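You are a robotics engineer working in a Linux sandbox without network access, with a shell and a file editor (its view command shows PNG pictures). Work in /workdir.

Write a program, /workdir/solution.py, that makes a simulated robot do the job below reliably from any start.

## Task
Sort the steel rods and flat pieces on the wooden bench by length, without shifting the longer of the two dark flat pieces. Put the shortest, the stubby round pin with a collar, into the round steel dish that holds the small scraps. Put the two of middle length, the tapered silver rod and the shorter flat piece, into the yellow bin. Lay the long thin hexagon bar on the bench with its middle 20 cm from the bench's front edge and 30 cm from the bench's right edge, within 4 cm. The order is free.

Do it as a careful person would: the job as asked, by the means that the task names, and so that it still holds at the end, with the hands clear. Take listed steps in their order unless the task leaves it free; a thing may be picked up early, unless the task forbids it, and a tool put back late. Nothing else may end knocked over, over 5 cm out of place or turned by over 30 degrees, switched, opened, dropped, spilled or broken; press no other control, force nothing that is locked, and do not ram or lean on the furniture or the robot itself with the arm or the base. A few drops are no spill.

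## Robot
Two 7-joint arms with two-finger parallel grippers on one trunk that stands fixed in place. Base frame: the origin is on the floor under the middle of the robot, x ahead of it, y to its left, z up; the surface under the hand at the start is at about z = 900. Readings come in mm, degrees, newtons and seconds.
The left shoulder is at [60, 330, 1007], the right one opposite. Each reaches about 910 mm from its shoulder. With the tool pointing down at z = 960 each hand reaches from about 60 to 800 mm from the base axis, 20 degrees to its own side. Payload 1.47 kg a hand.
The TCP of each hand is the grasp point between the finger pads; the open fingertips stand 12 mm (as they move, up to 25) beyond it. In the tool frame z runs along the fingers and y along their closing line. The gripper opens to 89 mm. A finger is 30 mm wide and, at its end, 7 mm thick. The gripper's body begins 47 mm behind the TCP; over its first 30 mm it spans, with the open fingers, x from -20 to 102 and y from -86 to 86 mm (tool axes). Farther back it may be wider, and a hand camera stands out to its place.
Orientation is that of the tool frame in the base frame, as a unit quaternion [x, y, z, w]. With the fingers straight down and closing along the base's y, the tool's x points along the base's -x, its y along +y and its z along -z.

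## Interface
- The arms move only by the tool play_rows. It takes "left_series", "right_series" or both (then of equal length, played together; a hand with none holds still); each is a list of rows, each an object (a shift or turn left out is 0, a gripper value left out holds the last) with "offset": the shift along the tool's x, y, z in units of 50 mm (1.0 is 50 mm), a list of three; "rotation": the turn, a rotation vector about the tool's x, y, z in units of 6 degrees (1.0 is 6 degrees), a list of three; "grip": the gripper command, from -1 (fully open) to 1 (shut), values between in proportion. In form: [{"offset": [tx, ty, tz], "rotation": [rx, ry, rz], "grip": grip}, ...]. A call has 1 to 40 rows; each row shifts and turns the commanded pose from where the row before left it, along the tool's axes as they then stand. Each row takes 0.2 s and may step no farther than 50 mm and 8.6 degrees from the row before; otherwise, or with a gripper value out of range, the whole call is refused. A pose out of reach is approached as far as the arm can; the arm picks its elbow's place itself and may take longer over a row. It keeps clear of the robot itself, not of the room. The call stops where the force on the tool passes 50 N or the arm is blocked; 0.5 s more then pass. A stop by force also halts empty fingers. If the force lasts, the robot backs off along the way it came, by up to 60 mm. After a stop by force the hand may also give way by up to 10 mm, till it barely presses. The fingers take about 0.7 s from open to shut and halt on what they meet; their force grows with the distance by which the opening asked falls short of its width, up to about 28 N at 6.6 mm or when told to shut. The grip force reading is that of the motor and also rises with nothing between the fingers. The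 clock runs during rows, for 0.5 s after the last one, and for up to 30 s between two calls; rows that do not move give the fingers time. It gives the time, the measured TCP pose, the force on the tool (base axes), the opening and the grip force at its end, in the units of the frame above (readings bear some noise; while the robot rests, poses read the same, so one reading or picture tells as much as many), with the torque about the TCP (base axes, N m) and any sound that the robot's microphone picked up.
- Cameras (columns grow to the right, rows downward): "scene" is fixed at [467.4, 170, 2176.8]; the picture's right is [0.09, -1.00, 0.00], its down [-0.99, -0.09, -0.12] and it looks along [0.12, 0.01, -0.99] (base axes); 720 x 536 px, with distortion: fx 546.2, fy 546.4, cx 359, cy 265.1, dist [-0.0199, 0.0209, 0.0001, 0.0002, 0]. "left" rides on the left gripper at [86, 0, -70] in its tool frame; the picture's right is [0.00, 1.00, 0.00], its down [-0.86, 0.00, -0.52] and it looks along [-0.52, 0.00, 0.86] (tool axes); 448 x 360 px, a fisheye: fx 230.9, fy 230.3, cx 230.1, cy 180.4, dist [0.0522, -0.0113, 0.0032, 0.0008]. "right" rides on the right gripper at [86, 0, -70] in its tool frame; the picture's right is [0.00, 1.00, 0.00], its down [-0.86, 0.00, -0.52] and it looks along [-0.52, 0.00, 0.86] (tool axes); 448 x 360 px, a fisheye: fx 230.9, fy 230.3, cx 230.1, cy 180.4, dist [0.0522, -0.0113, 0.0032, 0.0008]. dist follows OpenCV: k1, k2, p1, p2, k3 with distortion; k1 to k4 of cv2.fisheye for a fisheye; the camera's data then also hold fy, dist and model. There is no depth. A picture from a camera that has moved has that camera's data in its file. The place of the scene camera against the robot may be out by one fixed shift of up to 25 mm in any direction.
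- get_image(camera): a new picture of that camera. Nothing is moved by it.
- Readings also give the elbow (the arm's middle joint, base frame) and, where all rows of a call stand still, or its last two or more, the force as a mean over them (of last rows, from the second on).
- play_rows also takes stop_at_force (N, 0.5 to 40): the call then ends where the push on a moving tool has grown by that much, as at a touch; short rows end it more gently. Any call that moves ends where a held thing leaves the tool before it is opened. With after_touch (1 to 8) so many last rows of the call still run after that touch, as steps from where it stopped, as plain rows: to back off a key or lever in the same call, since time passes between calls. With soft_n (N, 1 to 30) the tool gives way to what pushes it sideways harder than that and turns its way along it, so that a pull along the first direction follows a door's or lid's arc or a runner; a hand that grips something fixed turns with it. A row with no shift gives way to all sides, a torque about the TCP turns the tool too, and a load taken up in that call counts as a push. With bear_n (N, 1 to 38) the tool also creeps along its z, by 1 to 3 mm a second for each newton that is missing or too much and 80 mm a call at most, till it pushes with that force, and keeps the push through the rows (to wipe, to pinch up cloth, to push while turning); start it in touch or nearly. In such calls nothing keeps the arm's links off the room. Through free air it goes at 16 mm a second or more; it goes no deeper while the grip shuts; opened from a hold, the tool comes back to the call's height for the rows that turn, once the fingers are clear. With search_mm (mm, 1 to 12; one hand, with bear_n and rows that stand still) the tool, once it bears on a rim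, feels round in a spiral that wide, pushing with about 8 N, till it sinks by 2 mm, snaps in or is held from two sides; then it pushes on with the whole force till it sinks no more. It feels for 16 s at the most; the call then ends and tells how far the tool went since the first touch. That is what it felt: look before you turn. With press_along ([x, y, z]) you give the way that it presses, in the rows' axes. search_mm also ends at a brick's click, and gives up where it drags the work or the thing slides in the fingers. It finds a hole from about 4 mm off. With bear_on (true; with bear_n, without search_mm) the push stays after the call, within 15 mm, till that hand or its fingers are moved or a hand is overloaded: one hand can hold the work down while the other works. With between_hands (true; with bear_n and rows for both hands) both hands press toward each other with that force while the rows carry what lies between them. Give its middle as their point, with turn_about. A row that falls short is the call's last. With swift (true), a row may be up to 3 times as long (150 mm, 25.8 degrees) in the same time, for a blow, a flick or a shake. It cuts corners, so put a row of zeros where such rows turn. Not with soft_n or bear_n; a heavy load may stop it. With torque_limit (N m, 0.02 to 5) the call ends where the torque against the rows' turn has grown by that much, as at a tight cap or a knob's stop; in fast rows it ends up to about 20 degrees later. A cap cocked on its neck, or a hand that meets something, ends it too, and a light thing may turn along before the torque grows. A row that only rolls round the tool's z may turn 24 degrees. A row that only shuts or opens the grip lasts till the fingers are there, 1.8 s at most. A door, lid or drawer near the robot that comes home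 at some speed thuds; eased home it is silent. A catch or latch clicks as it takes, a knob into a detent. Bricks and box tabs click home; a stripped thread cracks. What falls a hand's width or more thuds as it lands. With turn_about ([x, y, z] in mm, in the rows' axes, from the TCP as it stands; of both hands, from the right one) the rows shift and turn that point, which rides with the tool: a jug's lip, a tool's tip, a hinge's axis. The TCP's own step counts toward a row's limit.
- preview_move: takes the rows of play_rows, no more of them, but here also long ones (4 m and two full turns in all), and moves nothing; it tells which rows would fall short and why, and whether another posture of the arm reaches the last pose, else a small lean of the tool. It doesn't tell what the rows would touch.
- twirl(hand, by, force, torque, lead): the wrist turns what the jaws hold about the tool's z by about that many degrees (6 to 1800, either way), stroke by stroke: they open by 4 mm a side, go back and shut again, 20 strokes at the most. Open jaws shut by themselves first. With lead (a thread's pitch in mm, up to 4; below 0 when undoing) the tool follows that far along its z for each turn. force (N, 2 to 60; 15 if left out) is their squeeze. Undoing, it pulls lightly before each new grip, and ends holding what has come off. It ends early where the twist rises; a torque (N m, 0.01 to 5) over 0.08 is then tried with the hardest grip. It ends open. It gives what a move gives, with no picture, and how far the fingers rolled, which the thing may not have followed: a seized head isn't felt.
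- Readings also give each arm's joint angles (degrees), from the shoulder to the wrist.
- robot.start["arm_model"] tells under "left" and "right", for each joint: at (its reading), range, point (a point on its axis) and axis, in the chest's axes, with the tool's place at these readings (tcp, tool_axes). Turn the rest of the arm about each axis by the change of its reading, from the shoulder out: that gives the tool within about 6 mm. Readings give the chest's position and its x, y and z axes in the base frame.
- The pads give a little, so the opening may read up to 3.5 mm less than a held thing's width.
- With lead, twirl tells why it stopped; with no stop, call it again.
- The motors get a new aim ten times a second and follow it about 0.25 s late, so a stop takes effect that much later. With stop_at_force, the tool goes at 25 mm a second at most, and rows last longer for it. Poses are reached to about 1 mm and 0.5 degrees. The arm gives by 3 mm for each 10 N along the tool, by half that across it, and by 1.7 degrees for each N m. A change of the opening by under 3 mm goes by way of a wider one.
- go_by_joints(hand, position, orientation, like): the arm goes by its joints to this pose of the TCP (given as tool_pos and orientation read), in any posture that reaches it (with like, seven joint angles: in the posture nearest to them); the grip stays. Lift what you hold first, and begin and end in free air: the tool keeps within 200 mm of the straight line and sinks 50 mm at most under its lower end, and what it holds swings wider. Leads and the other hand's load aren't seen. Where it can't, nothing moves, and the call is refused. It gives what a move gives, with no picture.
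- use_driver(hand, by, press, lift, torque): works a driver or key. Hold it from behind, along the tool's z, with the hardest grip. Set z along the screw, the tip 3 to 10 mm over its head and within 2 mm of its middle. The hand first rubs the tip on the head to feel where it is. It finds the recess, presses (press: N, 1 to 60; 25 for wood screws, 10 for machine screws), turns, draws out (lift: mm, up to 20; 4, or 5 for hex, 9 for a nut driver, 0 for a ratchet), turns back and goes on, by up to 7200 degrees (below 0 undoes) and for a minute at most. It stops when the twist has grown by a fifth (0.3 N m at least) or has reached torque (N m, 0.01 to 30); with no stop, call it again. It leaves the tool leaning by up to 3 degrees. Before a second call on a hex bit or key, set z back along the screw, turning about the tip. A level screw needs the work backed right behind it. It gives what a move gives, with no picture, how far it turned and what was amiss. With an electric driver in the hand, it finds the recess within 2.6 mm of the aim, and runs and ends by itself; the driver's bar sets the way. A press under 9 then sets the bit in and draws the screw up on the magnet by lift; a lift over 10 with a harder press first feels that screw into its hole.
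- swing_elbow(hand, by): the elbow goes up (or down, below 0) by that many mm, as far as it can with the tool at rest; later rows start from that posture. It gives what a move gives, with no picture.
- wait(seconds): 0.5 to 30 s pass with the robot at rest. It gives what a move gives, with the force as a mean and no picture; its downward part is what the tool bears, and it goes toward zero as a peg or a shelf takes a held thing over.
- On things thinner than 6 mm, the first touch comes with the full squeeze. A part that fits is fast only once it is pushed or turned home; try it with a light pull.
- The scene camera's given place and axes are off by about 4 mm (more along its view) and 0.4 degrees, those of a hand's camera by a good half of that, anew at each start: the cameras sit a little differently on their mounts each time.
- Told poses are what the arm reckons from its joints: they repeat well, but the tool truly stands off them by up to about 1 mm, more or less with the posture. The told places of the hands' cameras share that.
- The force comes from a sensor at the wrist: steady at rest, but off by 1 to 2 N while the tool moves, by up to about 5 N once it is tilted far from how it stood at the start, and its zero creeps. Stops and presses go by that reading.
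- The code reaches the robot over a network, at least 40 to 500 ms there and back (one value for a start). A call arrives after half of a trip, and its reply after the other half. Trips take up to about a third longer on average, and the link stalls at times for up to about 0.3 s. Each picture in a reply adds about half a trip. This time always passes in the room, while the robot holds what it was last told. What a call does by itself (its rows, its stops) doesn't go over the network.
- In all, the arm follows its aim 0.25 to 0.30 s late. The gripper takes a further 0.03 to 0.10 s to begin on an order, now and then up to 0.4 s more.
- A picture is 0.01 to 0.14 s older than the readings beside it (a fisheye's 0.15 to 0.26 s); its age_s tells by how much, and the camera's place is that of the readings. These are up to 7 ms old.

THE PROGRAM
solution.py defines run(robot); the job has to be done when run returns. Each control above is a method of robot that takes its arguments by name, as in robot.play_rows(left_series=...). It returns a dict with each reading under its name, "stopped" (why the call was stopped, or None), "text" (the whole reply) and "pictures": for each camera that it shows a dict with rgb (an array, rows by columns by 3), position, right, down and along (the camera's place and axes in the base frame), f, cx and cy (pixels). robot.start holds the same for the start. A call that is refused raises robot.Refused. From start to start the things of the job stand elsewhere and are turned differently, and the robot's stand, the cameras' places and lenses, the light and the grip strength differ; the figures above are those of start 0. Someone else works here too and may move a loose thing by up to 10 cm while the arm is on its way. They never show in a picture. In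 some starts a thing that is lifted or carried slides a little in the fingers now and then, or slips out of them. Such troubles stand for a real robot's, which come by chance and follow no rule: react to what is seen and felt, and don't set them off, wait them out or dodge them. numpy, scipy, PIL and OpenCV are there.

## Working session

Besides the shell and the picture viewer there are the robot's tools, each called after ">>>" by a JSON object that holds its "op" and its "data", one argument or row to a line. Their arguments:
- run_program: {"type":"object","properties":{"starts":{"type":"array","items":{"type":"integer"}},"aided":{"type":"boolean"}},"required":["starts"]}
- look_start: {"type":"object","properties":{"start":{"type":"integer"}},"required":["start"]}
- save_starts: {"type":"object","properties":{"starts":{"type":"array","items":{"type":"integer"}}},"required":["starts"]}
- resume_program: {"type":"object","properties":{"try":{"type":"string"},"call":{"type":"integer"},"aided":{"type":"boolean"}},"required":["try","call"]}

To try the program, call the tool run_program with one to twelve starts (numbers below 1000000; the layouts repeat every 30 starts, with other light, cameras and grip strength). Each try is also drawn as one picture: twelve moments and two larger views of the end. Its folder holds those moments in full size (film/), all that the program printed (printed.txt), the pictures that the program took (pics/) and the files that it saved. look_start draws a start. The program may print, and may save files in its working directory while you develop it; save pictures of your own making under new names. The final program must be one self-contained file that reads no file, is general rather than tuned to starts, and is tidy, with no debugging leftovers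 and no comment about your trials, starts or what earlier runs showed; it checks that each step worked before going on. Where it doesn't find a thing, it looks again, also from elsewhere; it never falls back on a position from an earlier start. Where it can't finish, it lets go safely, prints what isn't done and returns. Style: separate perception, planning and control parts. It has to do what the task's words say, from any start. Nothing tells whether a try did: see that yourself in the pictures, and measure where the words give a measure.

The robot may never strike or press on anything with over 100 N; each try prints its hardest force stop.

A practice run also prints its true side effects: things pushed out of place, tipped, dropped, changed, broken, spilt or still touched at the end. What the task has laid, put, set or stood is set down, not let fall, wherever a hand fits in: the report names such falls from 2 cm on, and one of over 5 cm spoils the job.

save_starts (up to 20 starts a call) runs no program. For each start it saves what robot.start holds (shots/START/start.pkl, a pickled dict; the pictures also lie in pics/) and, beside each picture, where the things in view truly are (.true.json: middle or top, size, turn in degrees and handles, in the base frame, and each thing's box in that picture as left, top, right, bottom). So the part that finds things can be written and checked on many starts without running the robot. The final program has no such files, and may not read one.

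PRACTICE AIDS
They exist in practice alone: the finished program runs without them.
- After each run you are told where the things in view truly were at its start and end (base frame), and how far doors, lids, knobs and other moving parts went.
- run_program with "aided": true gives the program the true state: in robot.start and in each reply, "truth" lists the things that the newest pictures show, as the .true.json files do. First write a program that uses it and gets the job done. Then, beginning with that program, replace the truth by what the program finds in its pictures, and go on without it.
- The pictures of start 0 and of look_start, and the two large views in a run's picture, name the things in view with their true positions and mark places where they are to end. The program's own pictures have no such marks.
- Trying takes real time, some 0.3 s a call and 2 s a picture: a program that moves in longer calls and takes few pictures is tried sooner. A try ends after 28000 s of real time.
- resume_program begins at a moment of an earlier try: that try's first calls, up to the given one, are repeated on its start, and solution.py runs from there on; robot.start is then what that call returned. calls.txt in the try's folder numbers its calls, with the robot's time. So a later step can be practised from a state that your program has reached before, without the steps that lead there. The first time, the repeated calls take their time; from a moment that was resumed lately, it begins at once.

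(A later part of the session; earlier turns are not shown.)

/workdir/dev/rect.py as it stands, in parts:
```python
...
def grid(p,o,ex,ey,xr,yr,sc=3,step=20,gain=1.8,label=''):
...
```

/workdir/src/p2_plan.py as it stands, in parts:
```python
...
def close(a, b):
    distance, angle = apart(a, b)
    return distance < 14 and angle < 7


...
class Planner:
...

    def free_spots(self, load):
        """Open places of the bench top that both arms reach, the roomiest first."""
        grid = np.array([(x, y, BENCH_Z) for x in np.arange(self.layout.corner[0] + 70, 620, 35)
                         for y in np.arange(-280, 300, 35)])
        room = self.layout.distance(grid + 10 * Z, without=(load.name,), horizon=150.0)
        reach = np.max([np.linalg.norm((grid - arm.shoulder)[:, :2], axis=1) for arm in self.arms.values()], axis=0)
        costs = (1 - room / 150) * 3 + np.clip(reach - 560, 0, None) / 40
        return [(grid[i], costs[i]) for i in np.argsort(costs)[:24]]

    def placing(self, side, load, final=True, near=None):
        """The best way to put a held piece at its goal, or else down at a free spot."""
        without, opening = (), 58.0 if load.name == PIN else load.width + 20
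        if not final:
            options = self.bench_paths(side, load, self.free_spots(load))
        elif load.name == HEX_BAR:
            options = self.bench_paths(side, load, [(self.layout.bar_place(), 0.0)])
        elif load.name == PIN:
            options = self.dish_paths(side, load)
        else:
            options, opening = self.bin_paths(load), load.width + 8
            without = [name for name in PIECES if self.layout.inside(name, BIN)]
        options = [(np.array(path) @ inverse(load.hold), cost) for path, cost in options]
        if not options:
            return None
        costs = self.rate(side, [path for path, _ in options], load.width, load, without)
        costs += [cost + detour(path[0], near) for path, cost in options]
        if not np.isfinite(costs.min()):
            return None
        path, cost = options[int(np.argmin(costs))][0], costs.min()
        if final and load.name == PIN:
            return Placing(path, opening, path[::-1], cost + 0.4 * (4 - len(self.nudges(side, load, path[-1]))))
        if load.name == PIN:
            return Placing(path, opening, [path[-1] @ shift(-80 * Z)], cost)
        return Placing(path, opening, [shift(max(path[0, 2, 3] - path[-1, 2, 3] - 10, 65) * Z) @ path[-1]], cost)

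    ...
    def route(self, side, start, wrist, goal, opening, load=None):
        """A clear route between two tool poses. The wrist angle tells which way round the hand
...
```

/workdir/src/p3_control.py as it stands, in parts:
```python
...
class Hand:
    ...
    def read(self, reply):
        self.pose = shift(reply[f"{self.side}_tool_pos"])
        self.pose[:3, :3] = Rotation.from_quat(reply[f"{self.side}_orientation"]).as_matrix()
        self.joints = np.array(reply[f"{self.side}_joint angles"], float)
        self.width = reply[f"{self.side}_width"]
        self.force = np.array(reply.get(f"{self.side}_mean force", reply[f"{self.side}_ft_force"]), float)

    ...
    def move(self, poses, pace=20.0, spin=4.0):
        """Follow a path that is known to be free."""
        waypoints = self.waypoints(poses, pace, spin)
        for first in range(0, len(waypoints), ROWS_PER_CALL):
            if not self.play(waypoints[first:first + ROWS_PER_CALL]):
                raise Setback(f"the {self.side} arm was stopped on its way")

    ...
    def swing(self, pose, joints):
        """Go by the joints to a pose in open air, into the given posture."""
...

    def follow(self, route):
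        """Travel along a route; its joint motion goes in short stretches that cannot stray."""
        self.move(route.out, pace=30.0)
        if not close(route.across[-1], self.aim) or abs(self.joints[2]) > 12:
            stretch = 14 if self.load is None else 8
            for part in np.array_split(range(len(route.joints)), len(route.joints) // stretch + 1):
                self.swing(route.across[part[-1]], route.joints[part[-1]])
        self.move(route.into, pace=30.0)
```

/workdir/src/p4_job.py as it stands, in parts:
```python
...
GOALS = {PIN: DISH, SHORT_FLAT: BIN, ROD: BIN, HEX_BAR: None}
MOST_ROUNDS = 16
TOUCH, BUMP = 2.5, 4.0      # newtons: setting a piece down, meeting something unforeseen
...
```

```bash
cd /workdir; f(){ sed -e 's/steel offcut[0-9]->[^s]*//g; s/the force on the tool changed.*pose now/FORCE/; s/; the commanded pose is now the measured one//' runs/$1/printed.txt | cut -c1-250; }
echo "== 3"; f 007_start3 | grep -B7 "has slipped" | cut -c1-210; echo "== 6"; f 007_start6 | grep -B8 "has slipped"| cut -c1-210; echo "== 1"; f 007_start1 | sed -n '80,90p;166,176p' | cut -c1-200; f 007_start1 | grep "locating pin->" | sed 's/.*#\([0-9]*\).*locating/\1 /' | tr '\n' ';'; ls runs/007_start1/film | tr '\n' ' '
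```

```text
== 3
  #99 t198.2 wait l n0  p[233.6, 289.2, 932.5] w32.0 F[-0.1, 0.6, -0.7] q[ 27 -55  -1 163 -10  82 -42] 
  #100 t200.5 play_ l n6  p[233.8, 289.6, 972.4] w32.0 F[0.1, -0.1, -6.0] q[ 27 -55   0 157 -10  88 -43]  drift pin->[246.0, 254.0, 954.0] -71.0 0
  #101 t202.0 wait l n0  p[233.9, 289.7, 972.2] w32.0 F[-0.1, -0.1, -5.9] q[ 27 -55   0 157 -10  88 -43] 
  #102 picture left
    in hand off [ 0.2  0.  -0.3] tilt 0
  #103 t205.2 play_ l n2  p[233.2, 289.1, 1007.3] w0.0 F[0.0, -0.2, -0.6] q[ 27 -55   0 151 -10  94 -44] stopped in row 2 (left hand): the held thing left the tool drift pin->[248.0, 255.0, 914.0] -71.0 0
  #104 t206.8 wait l n0  p[233.2, 289.1, 1007.2] w0.0 F[0.0, -0.1, -0.6] q[ 27 -55   0 151 -10  94 -44] 
Trying again: the tapered rod has slipped from the fingers.
--
  #147 t281.6 wait l n0  p[309.2, 283.7, 931.5] w32.0 F[-0.4, 0.1, -0.3] q[ 16 -40   0 156  -6  68 -50] 
  #148 t283.8 play_ l n6  p[309.6, 283.8, 971.1] w32.0 F[0.0, 0.0, -5.8] q[ 16 -41   0 151  -6  75 -51]  drift pin->[324.0, 247.0, 954.0] -68.0 0
  #149 t285.4 wait l n0  p[309.3, 283.7, 971.1] w32.0 F[-0.2, 0.2, -5.9] q[ 16 -41   0 151  -6  75 -51] 
  #150 picture left
    in hand off [-0.3  0.1 -0.1] tilt 0
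  #151 t288.1 play_ l n3  p[259.8, 292.8, 1005.7] w32.0 F[-0.1, 0.2, -5.8] q[ 16 -54   0 151  -5  87 -51]  drift pin->[275.0, 256.0, 988.0] -68.0 0
  #152 t289.7 go_by l n0  p[292.9, 347.9, 1057.6] w0.0 F[-0.5, 0.0, -0.5] q[  2 -45   0 138  -5  91 -48]  drift pin->[399.0, 350.0, 914.0] -59.0 120
Trying again: the tapered rod has slipped from the fingers.
== 6
  #62 t112.7 play_ l n1  p[453.4, 95.8, 930.5] w30.0 F[0.5, -0.8, -0.1] q[ 18   0  12 123   0  57 -59] 
  #63 t114.1 wait l n0  p[453.4, 95.8, 930.5] w30.0 F[0.5, -0.1, -0.1] q[ 18   0  12 123   0  57 -59] 
  #64 t117.0 play_ l n6  p[453.0, 95.6, 970.8] w30.0 F[0.0, -0.2, -5.1] q[ 18  -2  12 119   1  64 -60]  sawn flat bar->[453.0, 109.0, 953.0] -90.0 4
  #65 t118.3 wait l n0  p[453.0, 95.6, 970.8] w30.0 F[0.0, -0.1, -5.2] q[ 18  -2  12 119   1  64 -60] 
  #66 picture left
    in hand off [-0.5 -0.1  0. ] tilt 4
  #67 t120.5 go_by l n0  p[497.4, 206.5, 1021.5] w30.0 F[-0.1, -0.5, -5.1] q[ 10  -8   4 118   3  65 -53]  sawn flat bar->[493.0, 217.0, 1002.0] -66.0 3
  #68 t122.0 go_by l n0  p[504.8, 343.8, 1082.2] w19.9 F[-0.5, 0.0, 0.0] q[ -4 -16   0 118   6  67 -44]  sawn flat bar->[513.0, 374.0, 905.0] -46.0 0 thud
Trying again: the shorter flat piece has slipped from the fingers.
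== 1
PLAN collared pin left final 5.86 tilt 38
  #77 t112.0 play_ l n1  p[584.1, 212.5, 1111.2] w50.8 F[0.7, 0.4, -0.7] q[ 13 -15   0 126 -11  30  16] 
  #78 t113.7 go_by l n0  p[561.1, 237.9, 1051.6] w50.8 F[0.1, -0.1, -0.9] q[ 15  -7   0 117 -16  54  -3] 
  #79 t115.1 go_by l n0  p[520.1, 276.6, 1024.2] w50.8 F[-0.7, -0.2, -0.9] q[ 15   0   1 108 -20  78 -22] 
  #80 t116.5 go_by l n0  p[470.4, 313.9, 1032.9] w50.8 F[-1.7, -0.2, -1.2] q[ 16   8   2  99 -25 102 -40] 
  #81 t117.7 play_ l n2  p[469.8, 314.1, 997.4] w50.8 F[-1.7, 0.1, -1.3] q[ 16   9   2 103 -24  97 -38] 
  #82 picture left
  #83 t120.8 play_ l n14 {'stop_at_force': 4.0} p[470.4, 313.4, 959.6] w50.8 F[-2.0, -0.2, -0.3] q[ 15  11   2 107 -24  92 -36] stopped in row 10 (left hand): FORCE l
  #84 t122.3 play_ l n4  p[469.7, 313.3, 998.4] w50.8 F[-1.7, -0.2, -1.1] q[ 16   9   2 104 -25  97 -38]  locating pin->[464.0, 323.0, 920.0] -59.0 92
  #85 picture left
  #86 t125.8 play_ l n15 {'stop_at_force': 4.0} p[465.8, 319.7, 959.3] w50.8 F[-1.6, -0.2, -1.3] q[ 15  10   2 109 -25  91 -37] stopped in row 11 (left hand): FORCE l
PLAN collared pin left final 2.95 tilt 45
  #158 t235.5 play_ l n1  p[392.9, 514.5, 1098.3] w50.8 F[-0.5, 0.1, -0.1] q[-16 -17  -8 112  -6  87 123] 
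  #159 t237.5 go_by l n0  p[410.8, 484.0, 1097.7] w50.8 F[-0.7, 0.0, -0.6] q[-17 -12  -1 107  -9  93  89] 
  #160 t239.1 go_by l n0  p[429.5, 448.0, 1098.7] w50.8 F[-1.1, -0.2, -0.7] q[-11  -6   2 101 -14 100  54] 
  #161 t240.7 go_by l n0  p[444.8, 408.6, 1103.1] w50.8 F[-1.6, 0.1, -0.6] q[ -5   0   7  95 -20 106  20] 
  #162 t242.3 go_by l n0  p[458.0, 365.0, 1109.9] w50.8 F[-1.8, -0.2, -1.0] q[  9   6   2  89 -25 113 -14] 
  #163 t243.9 go_by l n0  p[465.7, 320.4, 1117.6] w50.8 F[-2.2, -0.3, -1.4] q[ 19  12   1  83 -30 119 -45] 
  #164 t245.6 play_ l n5  p[465.3, 320.9, 997.1] w50.8 F[-2.1, -0.1, -1.1] q[ 18  13   1 101 -28 103 -36] 
  #165 picture left
  #166 t248.8 play_ l n14 {'stop_at_force': 4.0} p[465.4, 320.8, 959.5] w50.8 F[-2.6, 0.0, -0.3] q[ 17  14   1 105 -28  98 -34] stopped in row 10 (left hand): FORCE l
  #167 t250.3 play_ l n4  p[465.1, 320.1, 996.9] w50.8 F[-2.0, -0.2, -1.5] q[ 18  13   1 101 -27 102 -37] 
42  pin->[384.0, 316.0, 995.0] -65.0 0;45  pin->[468.0, 317.0, 920.0] -59.0 92;84  pin->[464.0, 323.0, 920.0] -59.0 92;00_0s.png 01_24s.png 02_59s.png 03_82s.png 04_105s.png 05_152s.png 06_192s.png 07_268s.png 08_336s.png 09_416s.png 10_572s.png 11_612s.png 
```

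```bash
cd /workdir && python - <<'E'
p='src/p3_control.py'; s=open(p).read()
a=s.index("    def follow(")
s=s[:a]+'''    def follow(self, route):
        """Travel along a route in short stretches, each ending with the elbow up. A load is
        carried by rows, which are gentler and stop at once if it slips."""
        pace = 40.0 if self.load is None else 20.0
        self.move(route.out, pace)
        for part in np.array_split(range(len(route.joints)), len(route.joints) // 16 + 1):
            pose, joints = route.across[part[-1]], route.joints[part[-1]]
            if self.load is not None or close(pose, self.aim):
                self.move(route.across[part], pace)
            if not close(pose, self.aim) or abs(self.joints[2]) > 12:
                self.swing(pose, joints)
        self.move(route.into, pace)


'''
open(p,'w').write(s)
p='src/p2_plan.py'; s=open(p).read()
s=s.replace('''    def free_spots(self, load):
        """Open places of the bench top that both arms reach, the roomiest first."""''','''    def free_spots(self, load, near):
        """Open places of the bench top that both arms reach, the roomiest and nearest first."""''')
s=s.replace('''        costs = (1 - room / 150) * 3 + np.clip(reach - 560, 0, None) / 40
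''','''        costs = (1 - room / 150) * 3 + np.clip(reach - 620, 0, None) / 40
        if near is not None:
            costs += np.linalg.norm(grid[:, :2] - near[:2, 3], axis=1) / 200
''')
s=s.replace("self.free_spots(load))","self.free_spots(load, near))")
open(p,'w').write(s)
p='src/p4_job.py'; s=open(p).read()
s=s.replace("MOST_ROUNDS = 16","MOST_ROUNDS = 12")
open(p,'w').write(s)
E
```

```text
(no output)
```

>>> {"op": "run_program", "data": {
  "starts": [1,8,9,10,11,12,13,14],
  "aided": true
}}

```text
start 1: the program ran to its end; ended at 278 s after 164 calls; force stops 0; side effects: none; picture: runs/008_start1/film.png
truly, at the start (base frame, mm): locating pin middle [384.0, 316.0, 955.0], turned -65.0 degrees; scrap dish middle [731.0, 265.0, 921.0], turned -93.0 degrees; drift pin middle [599.0, 321.0, 914.0], turned 100.0 degrees; offcut bin middle [402.0, 509.0, 962.0], turned -123.0 degrees; sawn flat bar middle [503.0, 109.0, 912.0], turned -90.0 degrees; hexagon bar middle [470.0, -40.0, 910.0], turned 180.0 degrees; fitting bench top top [575.0, 80.0, 900.0], turned -90.0 degrees; flat bar middle [470.0, 140.0, 904.0], turned 180.0 degrees; lid middle [750.0, 40.0, 1019.0], turned 180.0 degrees
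truly, at the end (base frame, mm): locating pin middle [731.0, 265.0, 969.0], turned -115.0 degrees; scrap dish middle [731.0, 265.0, 921.0], turned -93.0 degrees; drift pin middle [403.0, 511.0, 928.0], turned -33.0 degrees; offcut bin middle [402.0, 509.0, 962.0], turned -123.0 degrees; sawn flat bar middle [402.0, 510.0, 909.0], turned 147.0 degrees; hexagon bar middle [451.0, -249.0, 910.0], turned 135.0 degrees; fitting bench top top [575.0, 80.0, 900.0], turned -90.0 degrees; flat bar middle [470.0, 140.0, 904.0], turned 180.0 degrees; vice jaw middle [255.0, 820.0, 970.0], slid to -0.0 (shut 0.0, open 80.0); vice screw bar middle [180.0, 820.0, 946.0], turned to -0.0 degrees (shut 0.0, open 200.0)
truly, parts that move: vice jaw slides from 0 (shut) to 80 (open) mm: -0 at the start, -0 to -0 on the way, -0 at the end; vice screw bar turns from 0 (shut) to 200 (open) degrees: -0 at the start, -0 to -0 on the way, -0 at the end
PLAN collared pin left final 1.98 tilt 40
PLAN shorter flat piece left final 4.07 tilt 0
PLAN tapered rod left final 1.72 tilt 0
PLAN hexagon bar right final 0.0 tilt 0
All four pieces are at their goals.

start 8: the program ran to its end; ended at 416 s after 254 calls; force stops 0; side effects: none; picture: runs/008_start8/film.png
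truly, at the start (base frame, mm): locating pin middle [542.0, 262.0, 955.0], turned -180.0 degrees; scrap dish middle [729.0, 136.0, 921.0], turned 155.0 degrees; drift pin middle [299.0, 163.0, 914.0], turned -37.0 degrees; offcut bin middle [392.0, 482.0, 962.0], turned -3.0 degrees; sawn flat bar middle [453.0, -41.0, 912.0], turned -90.0 degrees; hexagon bar middle [420.0, -190.0, 910.0], turned -180.0 degrees; fitting bench top top [525.0, -70.0, 900.0], turned -90.0 degrees; flat bar middle [420.0, -10.0, 904.0], turned -180.0 degrees; water jug middle [700.0, -310.0, 972.0], turned -150.0 degrees; lid middle [700.0, -110.0, 1019.0], turned -180.0 degrees; tin of primer middle [700.0, -110.0, 958.0], turned -180.0 degrees
truly, at the end (base frame, mm): locating pin middle [730.0, 134.0, 969.0], turned 165.0 degrees; scrap dish middle [729.0, 136.0, 921.0], turned 155.0 degrees; drift pin middle [392.0, 482.0, 928.0], turned 87.0 degrees; offcut bin middle [392.0, 482.0, 962.0], turned -3.0 degrees; sawn flat bar middle [392.0, 482.0, 909.0], turned -93.0 degrees; hexagon bar middle [400.0, -401.0, 910.0], turned 135.0 degrees; fitting bench top top [525.0, -70.0, 900.0], turned -90.0 degrees; flat bar middle [420.0, -10.0, 904.0], turned -180.0 degrees; vice jaw middle [205.0, 670.0, 970.0], slid to -0.0 (shut 0.0, open 80.0); vice screw bar middle [130.0, 670.0, 946.0], turned to -0.0 degrees (shut 0.0, open 200.0)
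truly, parts that move: vice jaw slides from 0 (shut) to 80 (open) mm: -0 at the start, -0 to -0 on the way, -0 at the end; vice screw bar turns from 0 (shut) to 200 (open) degrees: -0 at the start, -0 to -0 on the way, -0 at the end
PLAN collared pin right final 0.82 tilt 45
PLAN shorter flat piece left final 4.07 tilt 0
PLAN tapered rod left final 1.65 tilt 0
PLAN hexagon bar right final 0.0 tilt 0
Trying again: the hexagon bar has slipped from the fingers.
Trying again: the right arm was stopped on its way.
PLAN hexagon bar right final 0.0 tilt 0
Trying again: the hexagon bar has slipped from the fingers.
Trying again: the right arm was stopped on its way.
PLAN hexagon bar right final 0.0 tilt 0
All four pieces are at their goals.

start 9: the program ran to its end; ended at 451 s after 300 calls; force stops 0; side effects: none; picture: runs/008_start9/film.png
truly, at the start (base frame, mm): locating pin middle [760.0, 270.0, 955.0], turned 67.0 degrees; scrap dish middle [909.0, 163.0, 921.0], turned 153.0 degrees; drift pin middle [430.0, -21.0, 914.0], turned -176.0 degrees; offcut bin middle [525.0, 480.0, 962.0], turned 151.0 degrees; sawn flat bar middle [603.0, 59.0, 912.0], turned -90.0 degrees; hexagon bar middle [595.0, -206.0, 910.0], turned -48.0 degrees; fitting bench top top [675.0, 30.0, 900.0], turned -90.0 degrees; flat bar middle [570.0, 90.0, 904.0], turned 180.0 degrees; vice jaw middle [355.0, 770.0, 970.0], slid to -0.0 (shut 0.0, open 80.0); vice screw bar middle [280.0, 770.0, 946.0], turned to -0.0 degrees (shut 0.0, open 200.0)
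truly, at the end (base frame, mm): locating pin middle [452.0, -221.0, 920.0], turned 36.0 degrees; scrap dish middle [909.0, 163.0, 921.0], turned 153.0 degrees; drift pin middle [526.0, 480.0, 928.0], turned -119.0 degrees; offcut bin middle [525.0, 480.0, 962.0], turned 151.0 degrees; sawn flat bar middle [526.0, 480.0, 909.0], turned 61.0 degrees; hexagon bar middle [550.0, -300.0, 910.0], turned -75.0 degrees; fitting bench top top [675.0, 30.0, 900.0], turned -90.0 degrees; flat bar middle [570.0, 90.0, 904.0], turned 180.0 degrees; vice jaw middle [355.0, 770.0, 970.0], slid to -0.0 (shut 0.0, open 80.0); vice screw bar middle [280.0, 770.0, 946.0], turned to -0.0 degrees (shut 0.0, open 200.0)
truly, parts that move: vice jaw slides from 0 (shut) to 80 (open) mm: -0 at the start, -0 to -0 on the way, -0 at the end; vice screw bar turns from 0 (shut) to 200 (open) degrees: -0 at the start, -0 to -0 on the way, -0 at the end
PLAN collared pin left final 3.27 tilt 45
Trying again: there is no way to set the collared pin down as planned.
PLAN shorter flat piece left final 4.07 tilt 0
PLAN tapered rod left final 1.69 tilt 0
PLAN hexagon bar right final 0.0 tilt 0
PLAN collared pin left RELAY 2.41 tilt 0
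Trying again: the collared pin could not be grasped.
PLAN collared pin left RELAY 2.41 tilt 0
Trying again: the collared pin could not be grasped.
PLAN collared pin left RELAY 2.41 tilt 0
Trying again: the collared pin could not be grasped.
Not done: the collared pin was not seen at its goal.

start 10: the program ran to its end; ended at 586 s after 354 calls; force stops 0; side effects: tray drift was dropped, not set down; burr bar was dropped, not set down; drift pin was let fall 85 cm into its place; sawn flat bar was let fall 16 cm into its place; picture: runs/008_start10/film.png
truly, at the start (base frame, mm): locating pin middle [696.0, 79.0, 955.0], turned -128.0 degrees; scrap dish middle [836.0, 103.0, 921.0], turned 83.0 degrees; drift pin middle [327.0, 221.0, 914.0], turned 101.0 degrees; offcut bin middle [532.0, 271.0, 962.0], turned 154.0 degrees; sawn flat bar middle [552.0, -91.0, 912.0], turned -90.0 degrees; hexagon bar middle [520.0, -240.0, 910.0], turned 180.0 degrees; fitting bench top top [625.0, -120.0, 900.0], turned -90.0 degrees; flat bar middle [520.0, -60.0, 904.0], turned 180.0 degrees
truly, at the end (base frame, mm): locating pin middle [735.0, 80.0, 942.0], turned -96.0 degrees; scrap dish middle [836.0, 103.0, 921.0], turned 83.0 degrees; drift pin middle [103.0, 165.0, 59.0], turned -2.0 degrees; offcut bin middle [530.0, 266.0, 962.0], turned 154.0 degrees; sawn flat bar middle [542.0, 281.0, 942.0], turned 33.0 degrees; hexagon bar middle [520.0, -240.0, 910.0], turned 180.0 degrees; fitting bench top top [625.0, -120.0, 900.0], turned -90.0 degrees; flat bar middle [520.0, -60.0, 904.0], turned 180.0 degrees; vice jaw middle [305.0, 620.0, 970.0], slid to -0.0 (shut 0.0, open 80.0); vice screw bar middle [230.0, 620.0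, 946.0], turned to -0.0 degrees (shut 0.0, open 200.0)
truly, parts that move: vice jaw slides from 0 (shut) to 80 (open) mm: -0 at the start, -0 to -0 on the way, -0 at the end; vice screw bar turns from 0 (shut) to 200 (open) degrees: -0 at the start, -0 to -0 on the way, -0 at the end
PLAN collared pin left final 1.76 tilt 40
Trying again: the collared pin has slipped from the fingers.
PLAN shorter flat piece left final 4.07 tilt 0
Trying again: the shorter flat piece has slipped from the fingers.
PLAN tapered rod left final 2.35 tilt 14
Trying again: something is in the way of the tapered rod.
PLAN tapered rod left final 1.65 tilt 0
Trying again: something is in the way of the tapered rod.
PLAN tapered rod left final 1.65 tilt 0
Trying again: something is in the way of the tapered rod.
the tapered rod has slipped from the fingers.
PLAN tapered rod left final 1.65 tilt 0
Trying again: something is in the way of the tapered rod.
the tapered rod has slipped from the fingers.
Not done: the collared pin was not seen at its goal.
Not done: the tapered rod was not seen at its goal.
Not done: the hexagon bar was not seen at its goal.

start 11: the program ran to its end; ended at 243 s after 158 calls; force stops 0; side effects: none; picture: runs/008_start11/film.png
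truly, at the start (base frame, mm): locating pin middle [711.0, 348.0, 955.0], turned -38.0 degrees; scrap dish middle [899.0, 243.0, 921.0], turned -83.0 degrees; drift pin middle [367.0, 291.0, 914.0], turned 93.0 degrees; offcut bin middle [595.0, 581.0, 962.0], turned -169.0 degrees; sawn flat bar middle [603.0, 59.0, 912.0], turned -90.0 degrees; hexagon bar middle [570.0, -90.0, 910.0], turned 180.0 degrees; fitting bench top top [675.0, 30.0, 900.0], turned -90.0 degrees; flat bar middle [570.0, 90.0, 904.0], turned 180.0 degrees; vice jaw middle [355.0, 770.0, 970.0], slid to -0.0 (shut 0.0, open 80.0); vice screw bar middle [280.0, 770.0, 946.0], turned to -0.0 degrees (shut 0.0, open 200.0)
truly, at the end (base frame, mm): locating pin middle [900.0, 243.0, 969.0], turned -28.0 degrees; scrap dish middle [899.0, 243.0, 921.0], turned -83.0 degrees; drift pin middle [594.0, 589.0, 928.0], turned 101.0 degrees; offcut bin middle [596.0, 581.0, 962.0], turned -169.0 degrees; sawn flat bar middle [596.0, 582.0, 909.0], turned 101.0 degrees; hexagon bar middle [551.0, -300.0, 910.0], turned 135.0 degrees; fitting bench top top [675.0, 30.0, 900.0], turned -90.0 degrees; flat bar middle [570.0, 90.0, 904.0], turned 180.0 degrees; vice jaw middle [355.0, 770.0, 970.0], slid to -0.0 (shut 0.0, open 80.0); vice screw bar middle [280.0, 770.0, 946.0], turned to -0.0 degrees (shut 0.0, open 200.0)
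truly, parts that move: vice jaw slides from 0 (shut) to 80 (open) mm: -0 at the start, -0 to -0 on the way, -0 at the end; vice screw bar turns from 0 (shut) to 200 (open) degrees: -0 at the start, -0 to -0 on the way, -0 at the end
PLAN collared pin left final 2.65 tilt 45
PLAN shorter flat piece left final 4.07 tilt 0
PLAN tapered rod left final 1.65 tilt 0
PLAN hexagon bar right final 0.0 tilt 0
All four pieces are at their goals.

start 12: the program ran to its end; ended at 275 s after 168 calls; force stops 0; side effects: none; picture: runs/008_start12/film.png
truly, at the start (base frame, mm): locating pin middle [550.0, 170.0, 955.0], turned 180.0 degrees; scrap dish middle [710.0, 160.0, 921.0], turned 180.0 degrees; drift pin middle [350.0, 70.0, 914.0], turned -90.0 degrees; offcut bin middle [469.0, 299.0, 962.0], turned -92.0 degrees; sawn flat bar middle [453.0, 9.0, 912.0], turned -90.0 degrees; hexagon bar middle [420.0, -140.0, 910.0], turned 180.0 degrees; fitting bench top top [525.0, -20.0, 900.0], turned -90.0 degrees; flat bar middle [420.0, 40.0, 904.0], turned -180.0 degrees
truly, at the end (base frame, mm): locating pin middle [711.0, 160.0, 969.0], turned -173.0 degrees; scrap dish middle [710.0, 160.0, 921.0], turned -180.0 degrees; drift pin middle [471.0, 301.0, 928.0], turned -2.0 degrees; offcut bin middle [470.0, 299.0, 962.0], turned -92.0 degrees; sawn flat bar middle [471.0, 300.0, 909.0], turned -2.0 degrees; hexagon bar middle [400.0, -350.0, 910.0], turned 135.0 degrees; fitting bench top top [525.0, -20.0, 900.0], turned -90.0 degrees; flat bar middle [420.0, 40.0, 904.0], turned -180.0 degrees; vice jaw middle [205.0, 720.0, 970.0], slid to -0.0 (shut 0.0, open 80.0); vice screw bar middle [130.0, 720.0, 946.0], turned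 to -0.0 degrees (shut 0.0, open 200.0)
truly, parts that move: vice jaw slides from 0 (shut) to 80 (open) mm: -0 at the start, -0 to -0 on the way, -0 at the end; vice screw bar turns from 0 (shut) to 200 (open) degrees: -0 at the start, -0 to -0 on the way, -0 at the end
PLAN collared pin right final 0.79 tilt 40
PLAN shorter flat piece left final 4.95 tilt 14
PLAN tapered rod left final 1.65 tilt 0
PLAN hexagon bar right final 0.0 tilt 0
All four pieces are at their goals.

start 13: the program ran to its end; ended at 278 s after 166 calls; force stops 0; side effects: none; picture: runs/008_start13/film.png
truly, at the start (base frame, mm): locating pin middle [645.0, 134.0, 955.0], turned 71.0 degrees; scrap dish middle [771.0, 278.0, 921.0], turned 13.0 degrees; drift pin middle [335.0, 228.0, 914.0], turned -5.0 degrees; offcut bin middle [381.0, 552.0, 962.0], turned 175.0 degrees; sawn flat bar middle [453.0, 109.0, 912.0], turned -90.0 degrees; hexagon bar middle [420.0, -40.0, 910.0], turned 180.0 degrees; fitting bench top top [525.0, 80.0, 900.0], turned -90.0 degrees; flat bar middle [420.0, 140.0, 904.0], turned 180.0 degrees; lid middle [700.0, 40.0, 1019.0], turned 180.0 degrees
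truly, at the end (base frame, mm): locating pin middle [771.0, 278.0, 969.0], turned 89.0 degrees; scrap dish middle [771.0, 278.0, 921.0], turned 13.0 degrees; drift pin middle [383.0, 554.0, 928.0], turned -95.0 degrees; offcut bin middle [382.0, 552.0, 962.0], turned 175.0 degrees; sawn flat bar middle [382.0, 553.0, 909.0], turned 85.0 degrees; hexagon bar middle [400.0, -249.0, 910.0], turned 135.0 degrees; fitting bench top top [525.0, 80.0, 900.0], turned -90.0 degrees; flat bar middle [420.0, 140.0, 904.0], turned 180.0 degrees; vice jaw middle [205.0, 820.0, 970.0], slid to -0.0 (shut 0.0, open 80.0); vice screw bar middle [130.0, 820.0, 946.0], turned to -0.0 degrees (shut 0.0, open 200.0)
truly, parts that move: vice jaw slides from 0 (shut) to 80 (open) mm: -0 at the start, -0 to -0 on the way, -0 at the end; vice screw bar turns from 0 (shut) to 200 (open) degrees: -0 at the start, -0 to -0 on the way, -0 at the end
PLAN collared pin left final 2.34 tilt 40
PLAN shorter flat piece left final 4.07 tilt 0
PLAN tapered rod left final 1.65 tilt 0
PLAN hexagon bar right final 0.0 tilt 0
All four pieces are at their goals.

start 14: the program ran to its end; ended at 278 s after 167 calls; force stops 0; side effects: none; picture: runs/008_start14/film.png
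truly, at the start (base frame, mm): locating pin middle [518.0, 181.0, 955.0], turned 78.0 degrees; scrap dish middle [755.0, 184.0, 921.0], turned 44.0 degrees; drift pin middle [219.0, 188.0, 914.0], turned 93.0 degrees; offcut bin middle [465.0, 437.0, 962.0], turned 33.0 degrees; sawn flat bar middle [453.0, 59.0, 912.0], turned -90.0 degrees; hexagon bar middle [420.0, -90.0, 910.0], turned -180.0 degrees; fitting bench top top [525.0, 30.0, 900.0], turned -90.0 degrees; flat bar middle [420.0, 90.0, 904.0], turned -180.0 degrees
truly, at the end (base frame, mm): locating pin middle [754.0, 184.0, 969.0], turned 67.0 degrees; scrap dish middle [755.0, 184.0, 921.0], turned 44.0 degrees; drift pin middle [465.0, 437.0, 928.0], turned 123.0 degrees; offcut bin middle [465.0, 437.0, 962.0], turned 33.0 degrees; sawn flat bar middle [465.0, 437.0, 909.0], turned -57.0 degrees; hexagon bar middle [399.0, -301.0, 910.0], turned -135.0 degrees; fitting bench top top [525.0, 30.0, 900.0], turned -90.0 degrees; flat bar middle [420.0, 90.0, 904.0], turned -180.0 degrees; vice jaw middle [205.0, 770.0, 970.0], slid to -0.0 (shut 0.0, open 80.0); vice screw bar middle [130.0, 770.0, 946.0], turned to -0.0 degrees (shut 0.0, open 200.0)
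truly, parts that move: vice jaw slides from 0 (shut) to 80 (open) mm: -0 at the start, -0 to -0 on the way, -0 at the end; vice screw bar turns from 0 (shut) to 200 (open) degrees: -0 at the start, -0 to -0 on the way, -0 at the end
PLAN collared pin left final 2.76 tilt 40
PLAN shorter flat piece left final 4.07 tilt 0
PLAN tapered rod left final 1.72 tilt 0
PLAN hexagon bar right final 0.0 tilt 0
All four pieces are at their goals.
```

```bash
cd /workdir; cat > dev/tr.sh <<'E'
#!/bin/bash
sed -e 's/steel offcut[0-9]->\[[^]]*\] [-0-9.]* [0-9]*//g; s/stopped in row \([0-9]*\) ([a-z]* hand): the force on the tool changed.*pose now/FORCE\1/; s/; the commanded pose is now the measured one//; s/stop_at_force/saf/; s/\.0\([],]\)/\1/g' /workdir/runs/$1/trace.txt | cut -c1-${2:-200}
E
chmod +x dev/tr.sh; dev/tr.sh 008_start10 | grep -B7 -A1 "has slipped" | head -50
```

```text
  #34 picture left
  #35 t56.1 play_ l n17 {'saf': 4.0} p[683.6, 78.3, 943.8] w58.0 F[-0.3, -0.4, 0.3] q[ 28  22  -4 105 -45  22  66] 
  #36 picture left
  #37 t57.8 play_ l n1  p[683.6, 78.4, 943.6] w23.9 F[-0.1, -0.3, 0.2] q[ 27  22  -4 105 -45  22  66] 
  #38 t59.0 wait l n0  p[683.6, 78.4, 943.6] w23.9 F[0, -0.2, 0.1] q[ 27  22  -4 105 -45  22  66] 
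  #39 t62.0 play_ l n6  p[683.7, 78.3, 981.7] w0.0 F[-0.3, -0.1, 0.2] q[ 26  19  -2 104 -41  27  60] stopped in row 6 (left hand): the held thing left the tool locating pin->[735, 80, 942] -96.0 67
  #40 t63.3 wait l n0  p[683.6, 78.2, 981.7] w0.0 F[-0.5, 0, 0] q[ 26  19  -2 104 -41  27  60] 
Trying again: the collared pin has slipped from the fingers.
  #41 t65.6 play_ l n1  p[683.8, 78.4, 982.9] w88.8 F[-0.3, -0.4, 0.5] q[ 26  19  -2 104 -41  27  60] 
--
    in hand off [-0.2 -0.3  0.8] tilt 4
  #78 t123.2 play_ l n10  p[576, -16.5, 1020.7] w29.9 F[0, -0.1, -5.4] q[ 40  30  -6  67  -2  82 -19]  sawn flat bar->[570, -5, 1001] -54.0 7
  #79 t125.9 play_ l n10  p[581.4, 83, 1069.8] w29.9 F[0.1, -0.4, -4.8] q[ 41  19 -14  78  -7  82  13]  sawn flat bar->[572, 90, 1047] -15.0 11
  #80 t127.2 go_by l n0  p[581.1, 82.7, 1068.8] w29.9 F[0.6, -0.1, -4.8] q[ 31  19  -1  77 -11  82  16] 
  #81 t130.1 play_ l n10  p[566.8, 181.4, 1110.7] w29.9 F[-0.2, 0, -4.7] q[ 31   8  -7  87 -17  84  49]  sawn flat bar->[559, 183, 1081] 23.0 17
  #82 t132.4 play_ l n10  p[547.7, 243.2, 1135.5] w0.0 F[-0.2, 0.3, 0.3] q[ 30   0  -9  93 -22  84  72] stopped in row 8 (left hand): the held thing left the tool offcut bin->[529, 266, 962] 154.0 0 s
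  #83 t133.6 wait l n0  p[547.6, 243.5, 1136] w0.0 F[-0.1, 0, 0] q[ 30   0  -9  93 -22  84  72] 
Trying again: the shorter flat piece has slipped from the fingers.
  #84 t135.2 play_ l n1  p[547.6, 243.5, 1136] w88.8 F[-0.3, 0.1, 0.1] q[ 30   0  -9  93 -22  84  72] 
--
  #287 t471.5 wait l n0  p[548.5, 304, 988.7] w31.5 F[0, 0.1, -5.5] q[  18    3  -15  110    1   67 -114] 
  #288 t474.0 play_ l n9  p[548, 303.5, 1076.4] w31.5 F[-0.1, 0.1, -5.4] q[  17    2  -14   97    0   81 -113]  drift pin->[530, 266, 1060] -116.0 60
Trying again: something is in the way of the tapered rod.
  #289 t476.4 play_ l n7  p[466.1, 207.2, 1091.6] w31.5 F[0, 0, -5.4] q[ 23 -10  -6 108  -1  83 -85]  drift pin->[457, 166, 1075] -103.0 60
  #290 t478.3 play_ l n6  p[370, 145.9, 1094.8] w31.3 F[0, -0.7, -0.7] q[ 26 -23   4 118   1  84 -61]  drift pin->[365, 100, 918] -90.0 60 thud
  #291 t479.5 play_ l n7  p[370.6, 146.2, 1079.7] w0.0 F[0.3, 0, -0.3] q[ 26 -23   4 121   1  82 -61] stopped in row 3 (left hand): the held thing left the tool drift pin->[310, 106, 914] -87.0 120
  #292 t480.7 wait l n0  p[370.3, 146.3, 1080.8] w0.0 F[-0.2, -0.1, -0.2] q[ 26 -23   4 121   1  82 -61] 
the tapered rod has slipped from the fingers.
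  #293 t482.2 play_ l n1  p[370.3, 146.3, 1080.8] w88.8 F[-0.2, 0, -0.1] q[ 26 -23   4 121   1  82 -61] 
--
  #347 t572.4 wait l n0  p[548.5, 303.3, 990.6] w31.5 F[-0.4, -0.2, -5.4] q[  12    3   -9  110    1   67 -113] 
  #348 t575.0 play_ l n9  p[548.2, 302.6, 1080.2] w31.5 F[-0.4, -0.2, -5] q[  12    2   -8   96    0   82 -113]  drift pin->[529, 265, 1061] -116.0 113
Trying again: something is in the way of the tapered rod.
  #349 t577.3 play_ l n7  p[466, 205.7, 1095.3] w31.5 F[-0.4, 0.3, -5.8] q[ 18 -10   0 107   0  84 -86]  drift pin->[456, 165, 1076] -104.0 113
  #350 t579.3 play_ l n6  p[369.1, 146.5, 1098.5] w32.4 F[-0.6, -0.3, -0.6] q[ 21 -23   8 118   3  85 -62]  drift pin->[370, 105, 1061] -90.0 118
  #351 t580.5 play_ l n7  p[369.1, 146.2, 1080.4] w0.0 F[0.3, -0.1, -1.1] q[ 21 -23   8 121   3  82 -62] stopped in row 3 (left hand): the held thing left the tool drift pin->[103, 165, 59] -2.0 120 t
  #352 t581.6 wait l n0  p[368.9, 146.5, 1081] w0.0 F[-0.2, -0.1, 0.1] q[ 21 -23   8 121   3  82 -62] 
the tapered rod has slipped from the fingers.
  #353 t584.2 go_by l n0  p[401.1, 371.8, 1149.7] w0.0 F[-0.7, -0.2, -0.1] q[ -7 -28   0 114   0  89 -34] 
```

```bash
cd /workdir; dev/tr.sh 008_start8 | grep -B7 -A4 "has slipped" | head -30;  echo; dev/tr.sh 008_start9 | awk '/PLAN/{c++} c==1' | sed -n '8,32p'
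```

```text
  #115 picture right
  #116 t209.2 play_ r n14 {'saf': 4.0} p[420.2, -190.1, 927.9] w48.4 F[-0.5, 0.2, 0.1] q[ 20 -13   1 138   0  56  21] 
  #117 picture right
  #118 t210.8 play_ r n1  p[420.2, -189.7, 928] w22.0 F[-0.7, 1.6, 0.2] q[ 20 -13   2 138   0  56  21] 
  #119 t212.0 wait r n0  p[420.2, -189.7, 928] w22.0 F[-0.6, 2, 0.1] q[ 20 -13   2 138   0  56  21] 
  #120 t214.9 play_ r n6  p[420.3, -190.2, 967.6] w0.0 F[-0.4, 0.1, -0.1] q[ 20 -16   2 133   0  62  21] stopped in row 6 (right hand): the held thing left the tool
  #121 t216.1 wait r n0  p[420.4, -190.2, 967.6] w0.0 F[-0.3, 0.2, 0] q[ 20 -16   2 133   0  62  21] 
Trying again: the hexagon bar has slipped from the fingers.
  #122 t217.2 go_by r n0  p[420.3, -190.2, 967.6] w0.0 F[-0.2, 0, 0] q[ 20 -16   2 133   0  62  21] stopped (right hand): the held thing left the tool
Trying again: the right arm was stopped on its way.
  #123 t218.9 go_by r n0  p[421.9, -416.7, 1098.5] w0.0 F[-0.5, 0.2, -0.1] q[-13 -24  -1 120   1  79   6] 
  #124 t221.3 go_by r n0  p[271.1, -559.5, 1219.7] w0.0 F[-1, 0.1, 0] q[-47 -33  -1 107   1  96  -8] 
--
  #160 t275.1 go_by r n0  p[419.6, -191.2, 991.8] w48.4 F[-0.6, 0.6, 0.1] q[ 20 -17   1 130   0  67  22] 
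  #161 picture right
  #162 t279.9 play_ r n14 {'saf': 4.0} p[420, -191.1, 927.7] w48.4 F[-0.5, 0.3, -0.4] q[ 20 -13   1 138   0  56  22] 
  #163 picture right
  #164 t281.6 play_ r n1  p[420.1, -190.9, 927.8] w22.0 F[-0.1, 1.3, 0.3] q[ 20 -13   1 138   0  56  22] 
  #165 t282.8 wait r n0  p[420.1, -190.9, 927.8] w22.0 F[-0.2, 1.7, 0.1] q[ 20 -13   1 138   0  56  22] 
  #166 t284.7 play_ r n6  p[420.4, -190.7, 968.3] w0.0 F[-0.6, 0.3, 0.2] q[ 20 -16   1 133   0  63  22] 
Trying again: the hexagon bar has slipped from the fingers.
  #167 t285.7 go_by r n0  p[420.4, -191.5, 967.8] w0.0 F[-0.8, -0.5, 1.4] q[ 20 -16   1 133   0  63  22] stopped (right hand): the held thing left the tool
Trying again: the right arm was stopped on its way.
  #168 t287.6 go_by r n0  p[422.3, -416.9, 1099.3] w0.0 F[-0.5, -0.1, -0.3] q[-14 -24   0 120   1  79   6] 
  #169 t290.0 go_by r n0  p[271.3, -560, 1220.2] w0.0 F[-0.6, 0.3, 0.4] q[-47 -33  -1 107   1  96  -8] 

  #36 picture left
  #37 t53.6 play_ l n1  p[750.5, 272.8, 942.7] w23.6 F[0.1, 0.1, -0.1] q[  3  25   4 106  48   8 -56] 
  #38 t54.7 wait l n0  p[750.5, 272.8, 942.7] w23.6 F[0.1, 0.1, 0] q[  3  25   4 106  48   8 -56] 
  #39 t56.6 play_ l n6  p[750.7, 273.1, 982.5] w23.6 F[-0.1, 0.1, -4.8] q[  7  21  -1 105  42  12 -49]  locating pin->[758, 270, 965] 65.0 13
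  #40 t57.7 wait l n0  p[750.6, 273.1, 982.7] w23.6 F[0, 0.1, -4.6] q[  7  21  -1 105  42  12 -49] 
  #41 picture left
    in hand off [-22.4   0.7  19.6] tilt 13
Trying again: there is no way to set the collared pin down as planned.
  #42 t62.0 play_ l n15  p[637.9, 14.8, 1038.9] w23.6 F[0.3, -0.1, -4.2] q[ 30  10   0 112  21  14 -25]  locating pin->[644, 9, 1017] 46.0 18
  #43 t65.7 play_ l n15  p[414.6, -168.7, 1087.7] w23.6 F[0, 0.1, -4.2] q[ 45  -2  10 119   1  17  -1]  locating pin->[420, -177, 1062] 27.0 21
  #44 t67.4 play_ l n4  p[415, -167.8, 1017.4] w23.6 F[0.1, 0.1, -4.5] q[ 45   3  10 126  -2   6   1]  locating pin->[420, -176, 992] 27.0 21
  #45 picture left
    in hand off [-3.8 -0.2  7.1] tilt 21
  #46 t68.4 play_ l n1  p[413.4, -166.1, 1024.9] w23.6 F[-0.1, 0.4, -4.4] q[ 45   2  10 126  -1   7   1]  locating pin->[419, -175, 999] 27.0 21
  #47 t70.6 play_ l n8 {'saf': 4.0} p[413.9, -166.5, 989.7] w23.6 F[0.1, 0.3, -4.3] q[ 45   6   9 128  -5   1   4]  locating pin->[419, -175, 964] 27.0 21
  #48 t72.6 play_ l n17 {'saf': 2.5} p[414.5, -166.4, 984.8] w23.6 F[0.1, 0.3, -2.9] q[ 46   6   8 128  -6   0   5] FORCE7 li locating pin->[420, -175, 959] 27.0 21
  #49 t73.8 wait l n0  p[413.9, -166, 984.7] w23.6 F[0.4, 0.1, -3.3] q[ 46   6   8 129  -6   0   5] 
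  #50 t74.8 play_ l n1  p[413.9, -166.1, 985.1] w27.2 F[0, 0.1, -0.1] q[ 46   6   8 129  -6   0   5]  locating pin->[447, -213, 935] 33.0 76
  #51 t76.0 play_ l n1  p[413.9, -166, 984.9] w58.3 F[0, 0.3, -0.1] q[ 46   6   8 129  -6   0   5]  locating pin->[452, -221, 920] 36.0 92
  #52 t78.0 play_ l n7  p[379.8, -120, 1036.1] w58.3 F[0, 0, -0.2] q[ 46  -9  10 137   6   7  -4] 
  #53 picture left
  #54 t79.3 play_ l n1  p[380, -120.2, 1036.2] w88.7 F[0.2, 0.1, -0.4] q[ 46  -9  10 137   6   8  -4] 
  #55 t81.1 go_by l n0  p[399.6, -35, 1117.9] w88.7 F[0, 0.2, -0.4] q[ 48 -20   1 126  -6  40  14] 
  #56 t82.6 go_by l n0  p[377.6, 102.7, 1200.5] w88.7 F[-0.2, 0.3, -0.1] q[ 40 -32   1 116 -11  73  27] 
  #57 picture left
```

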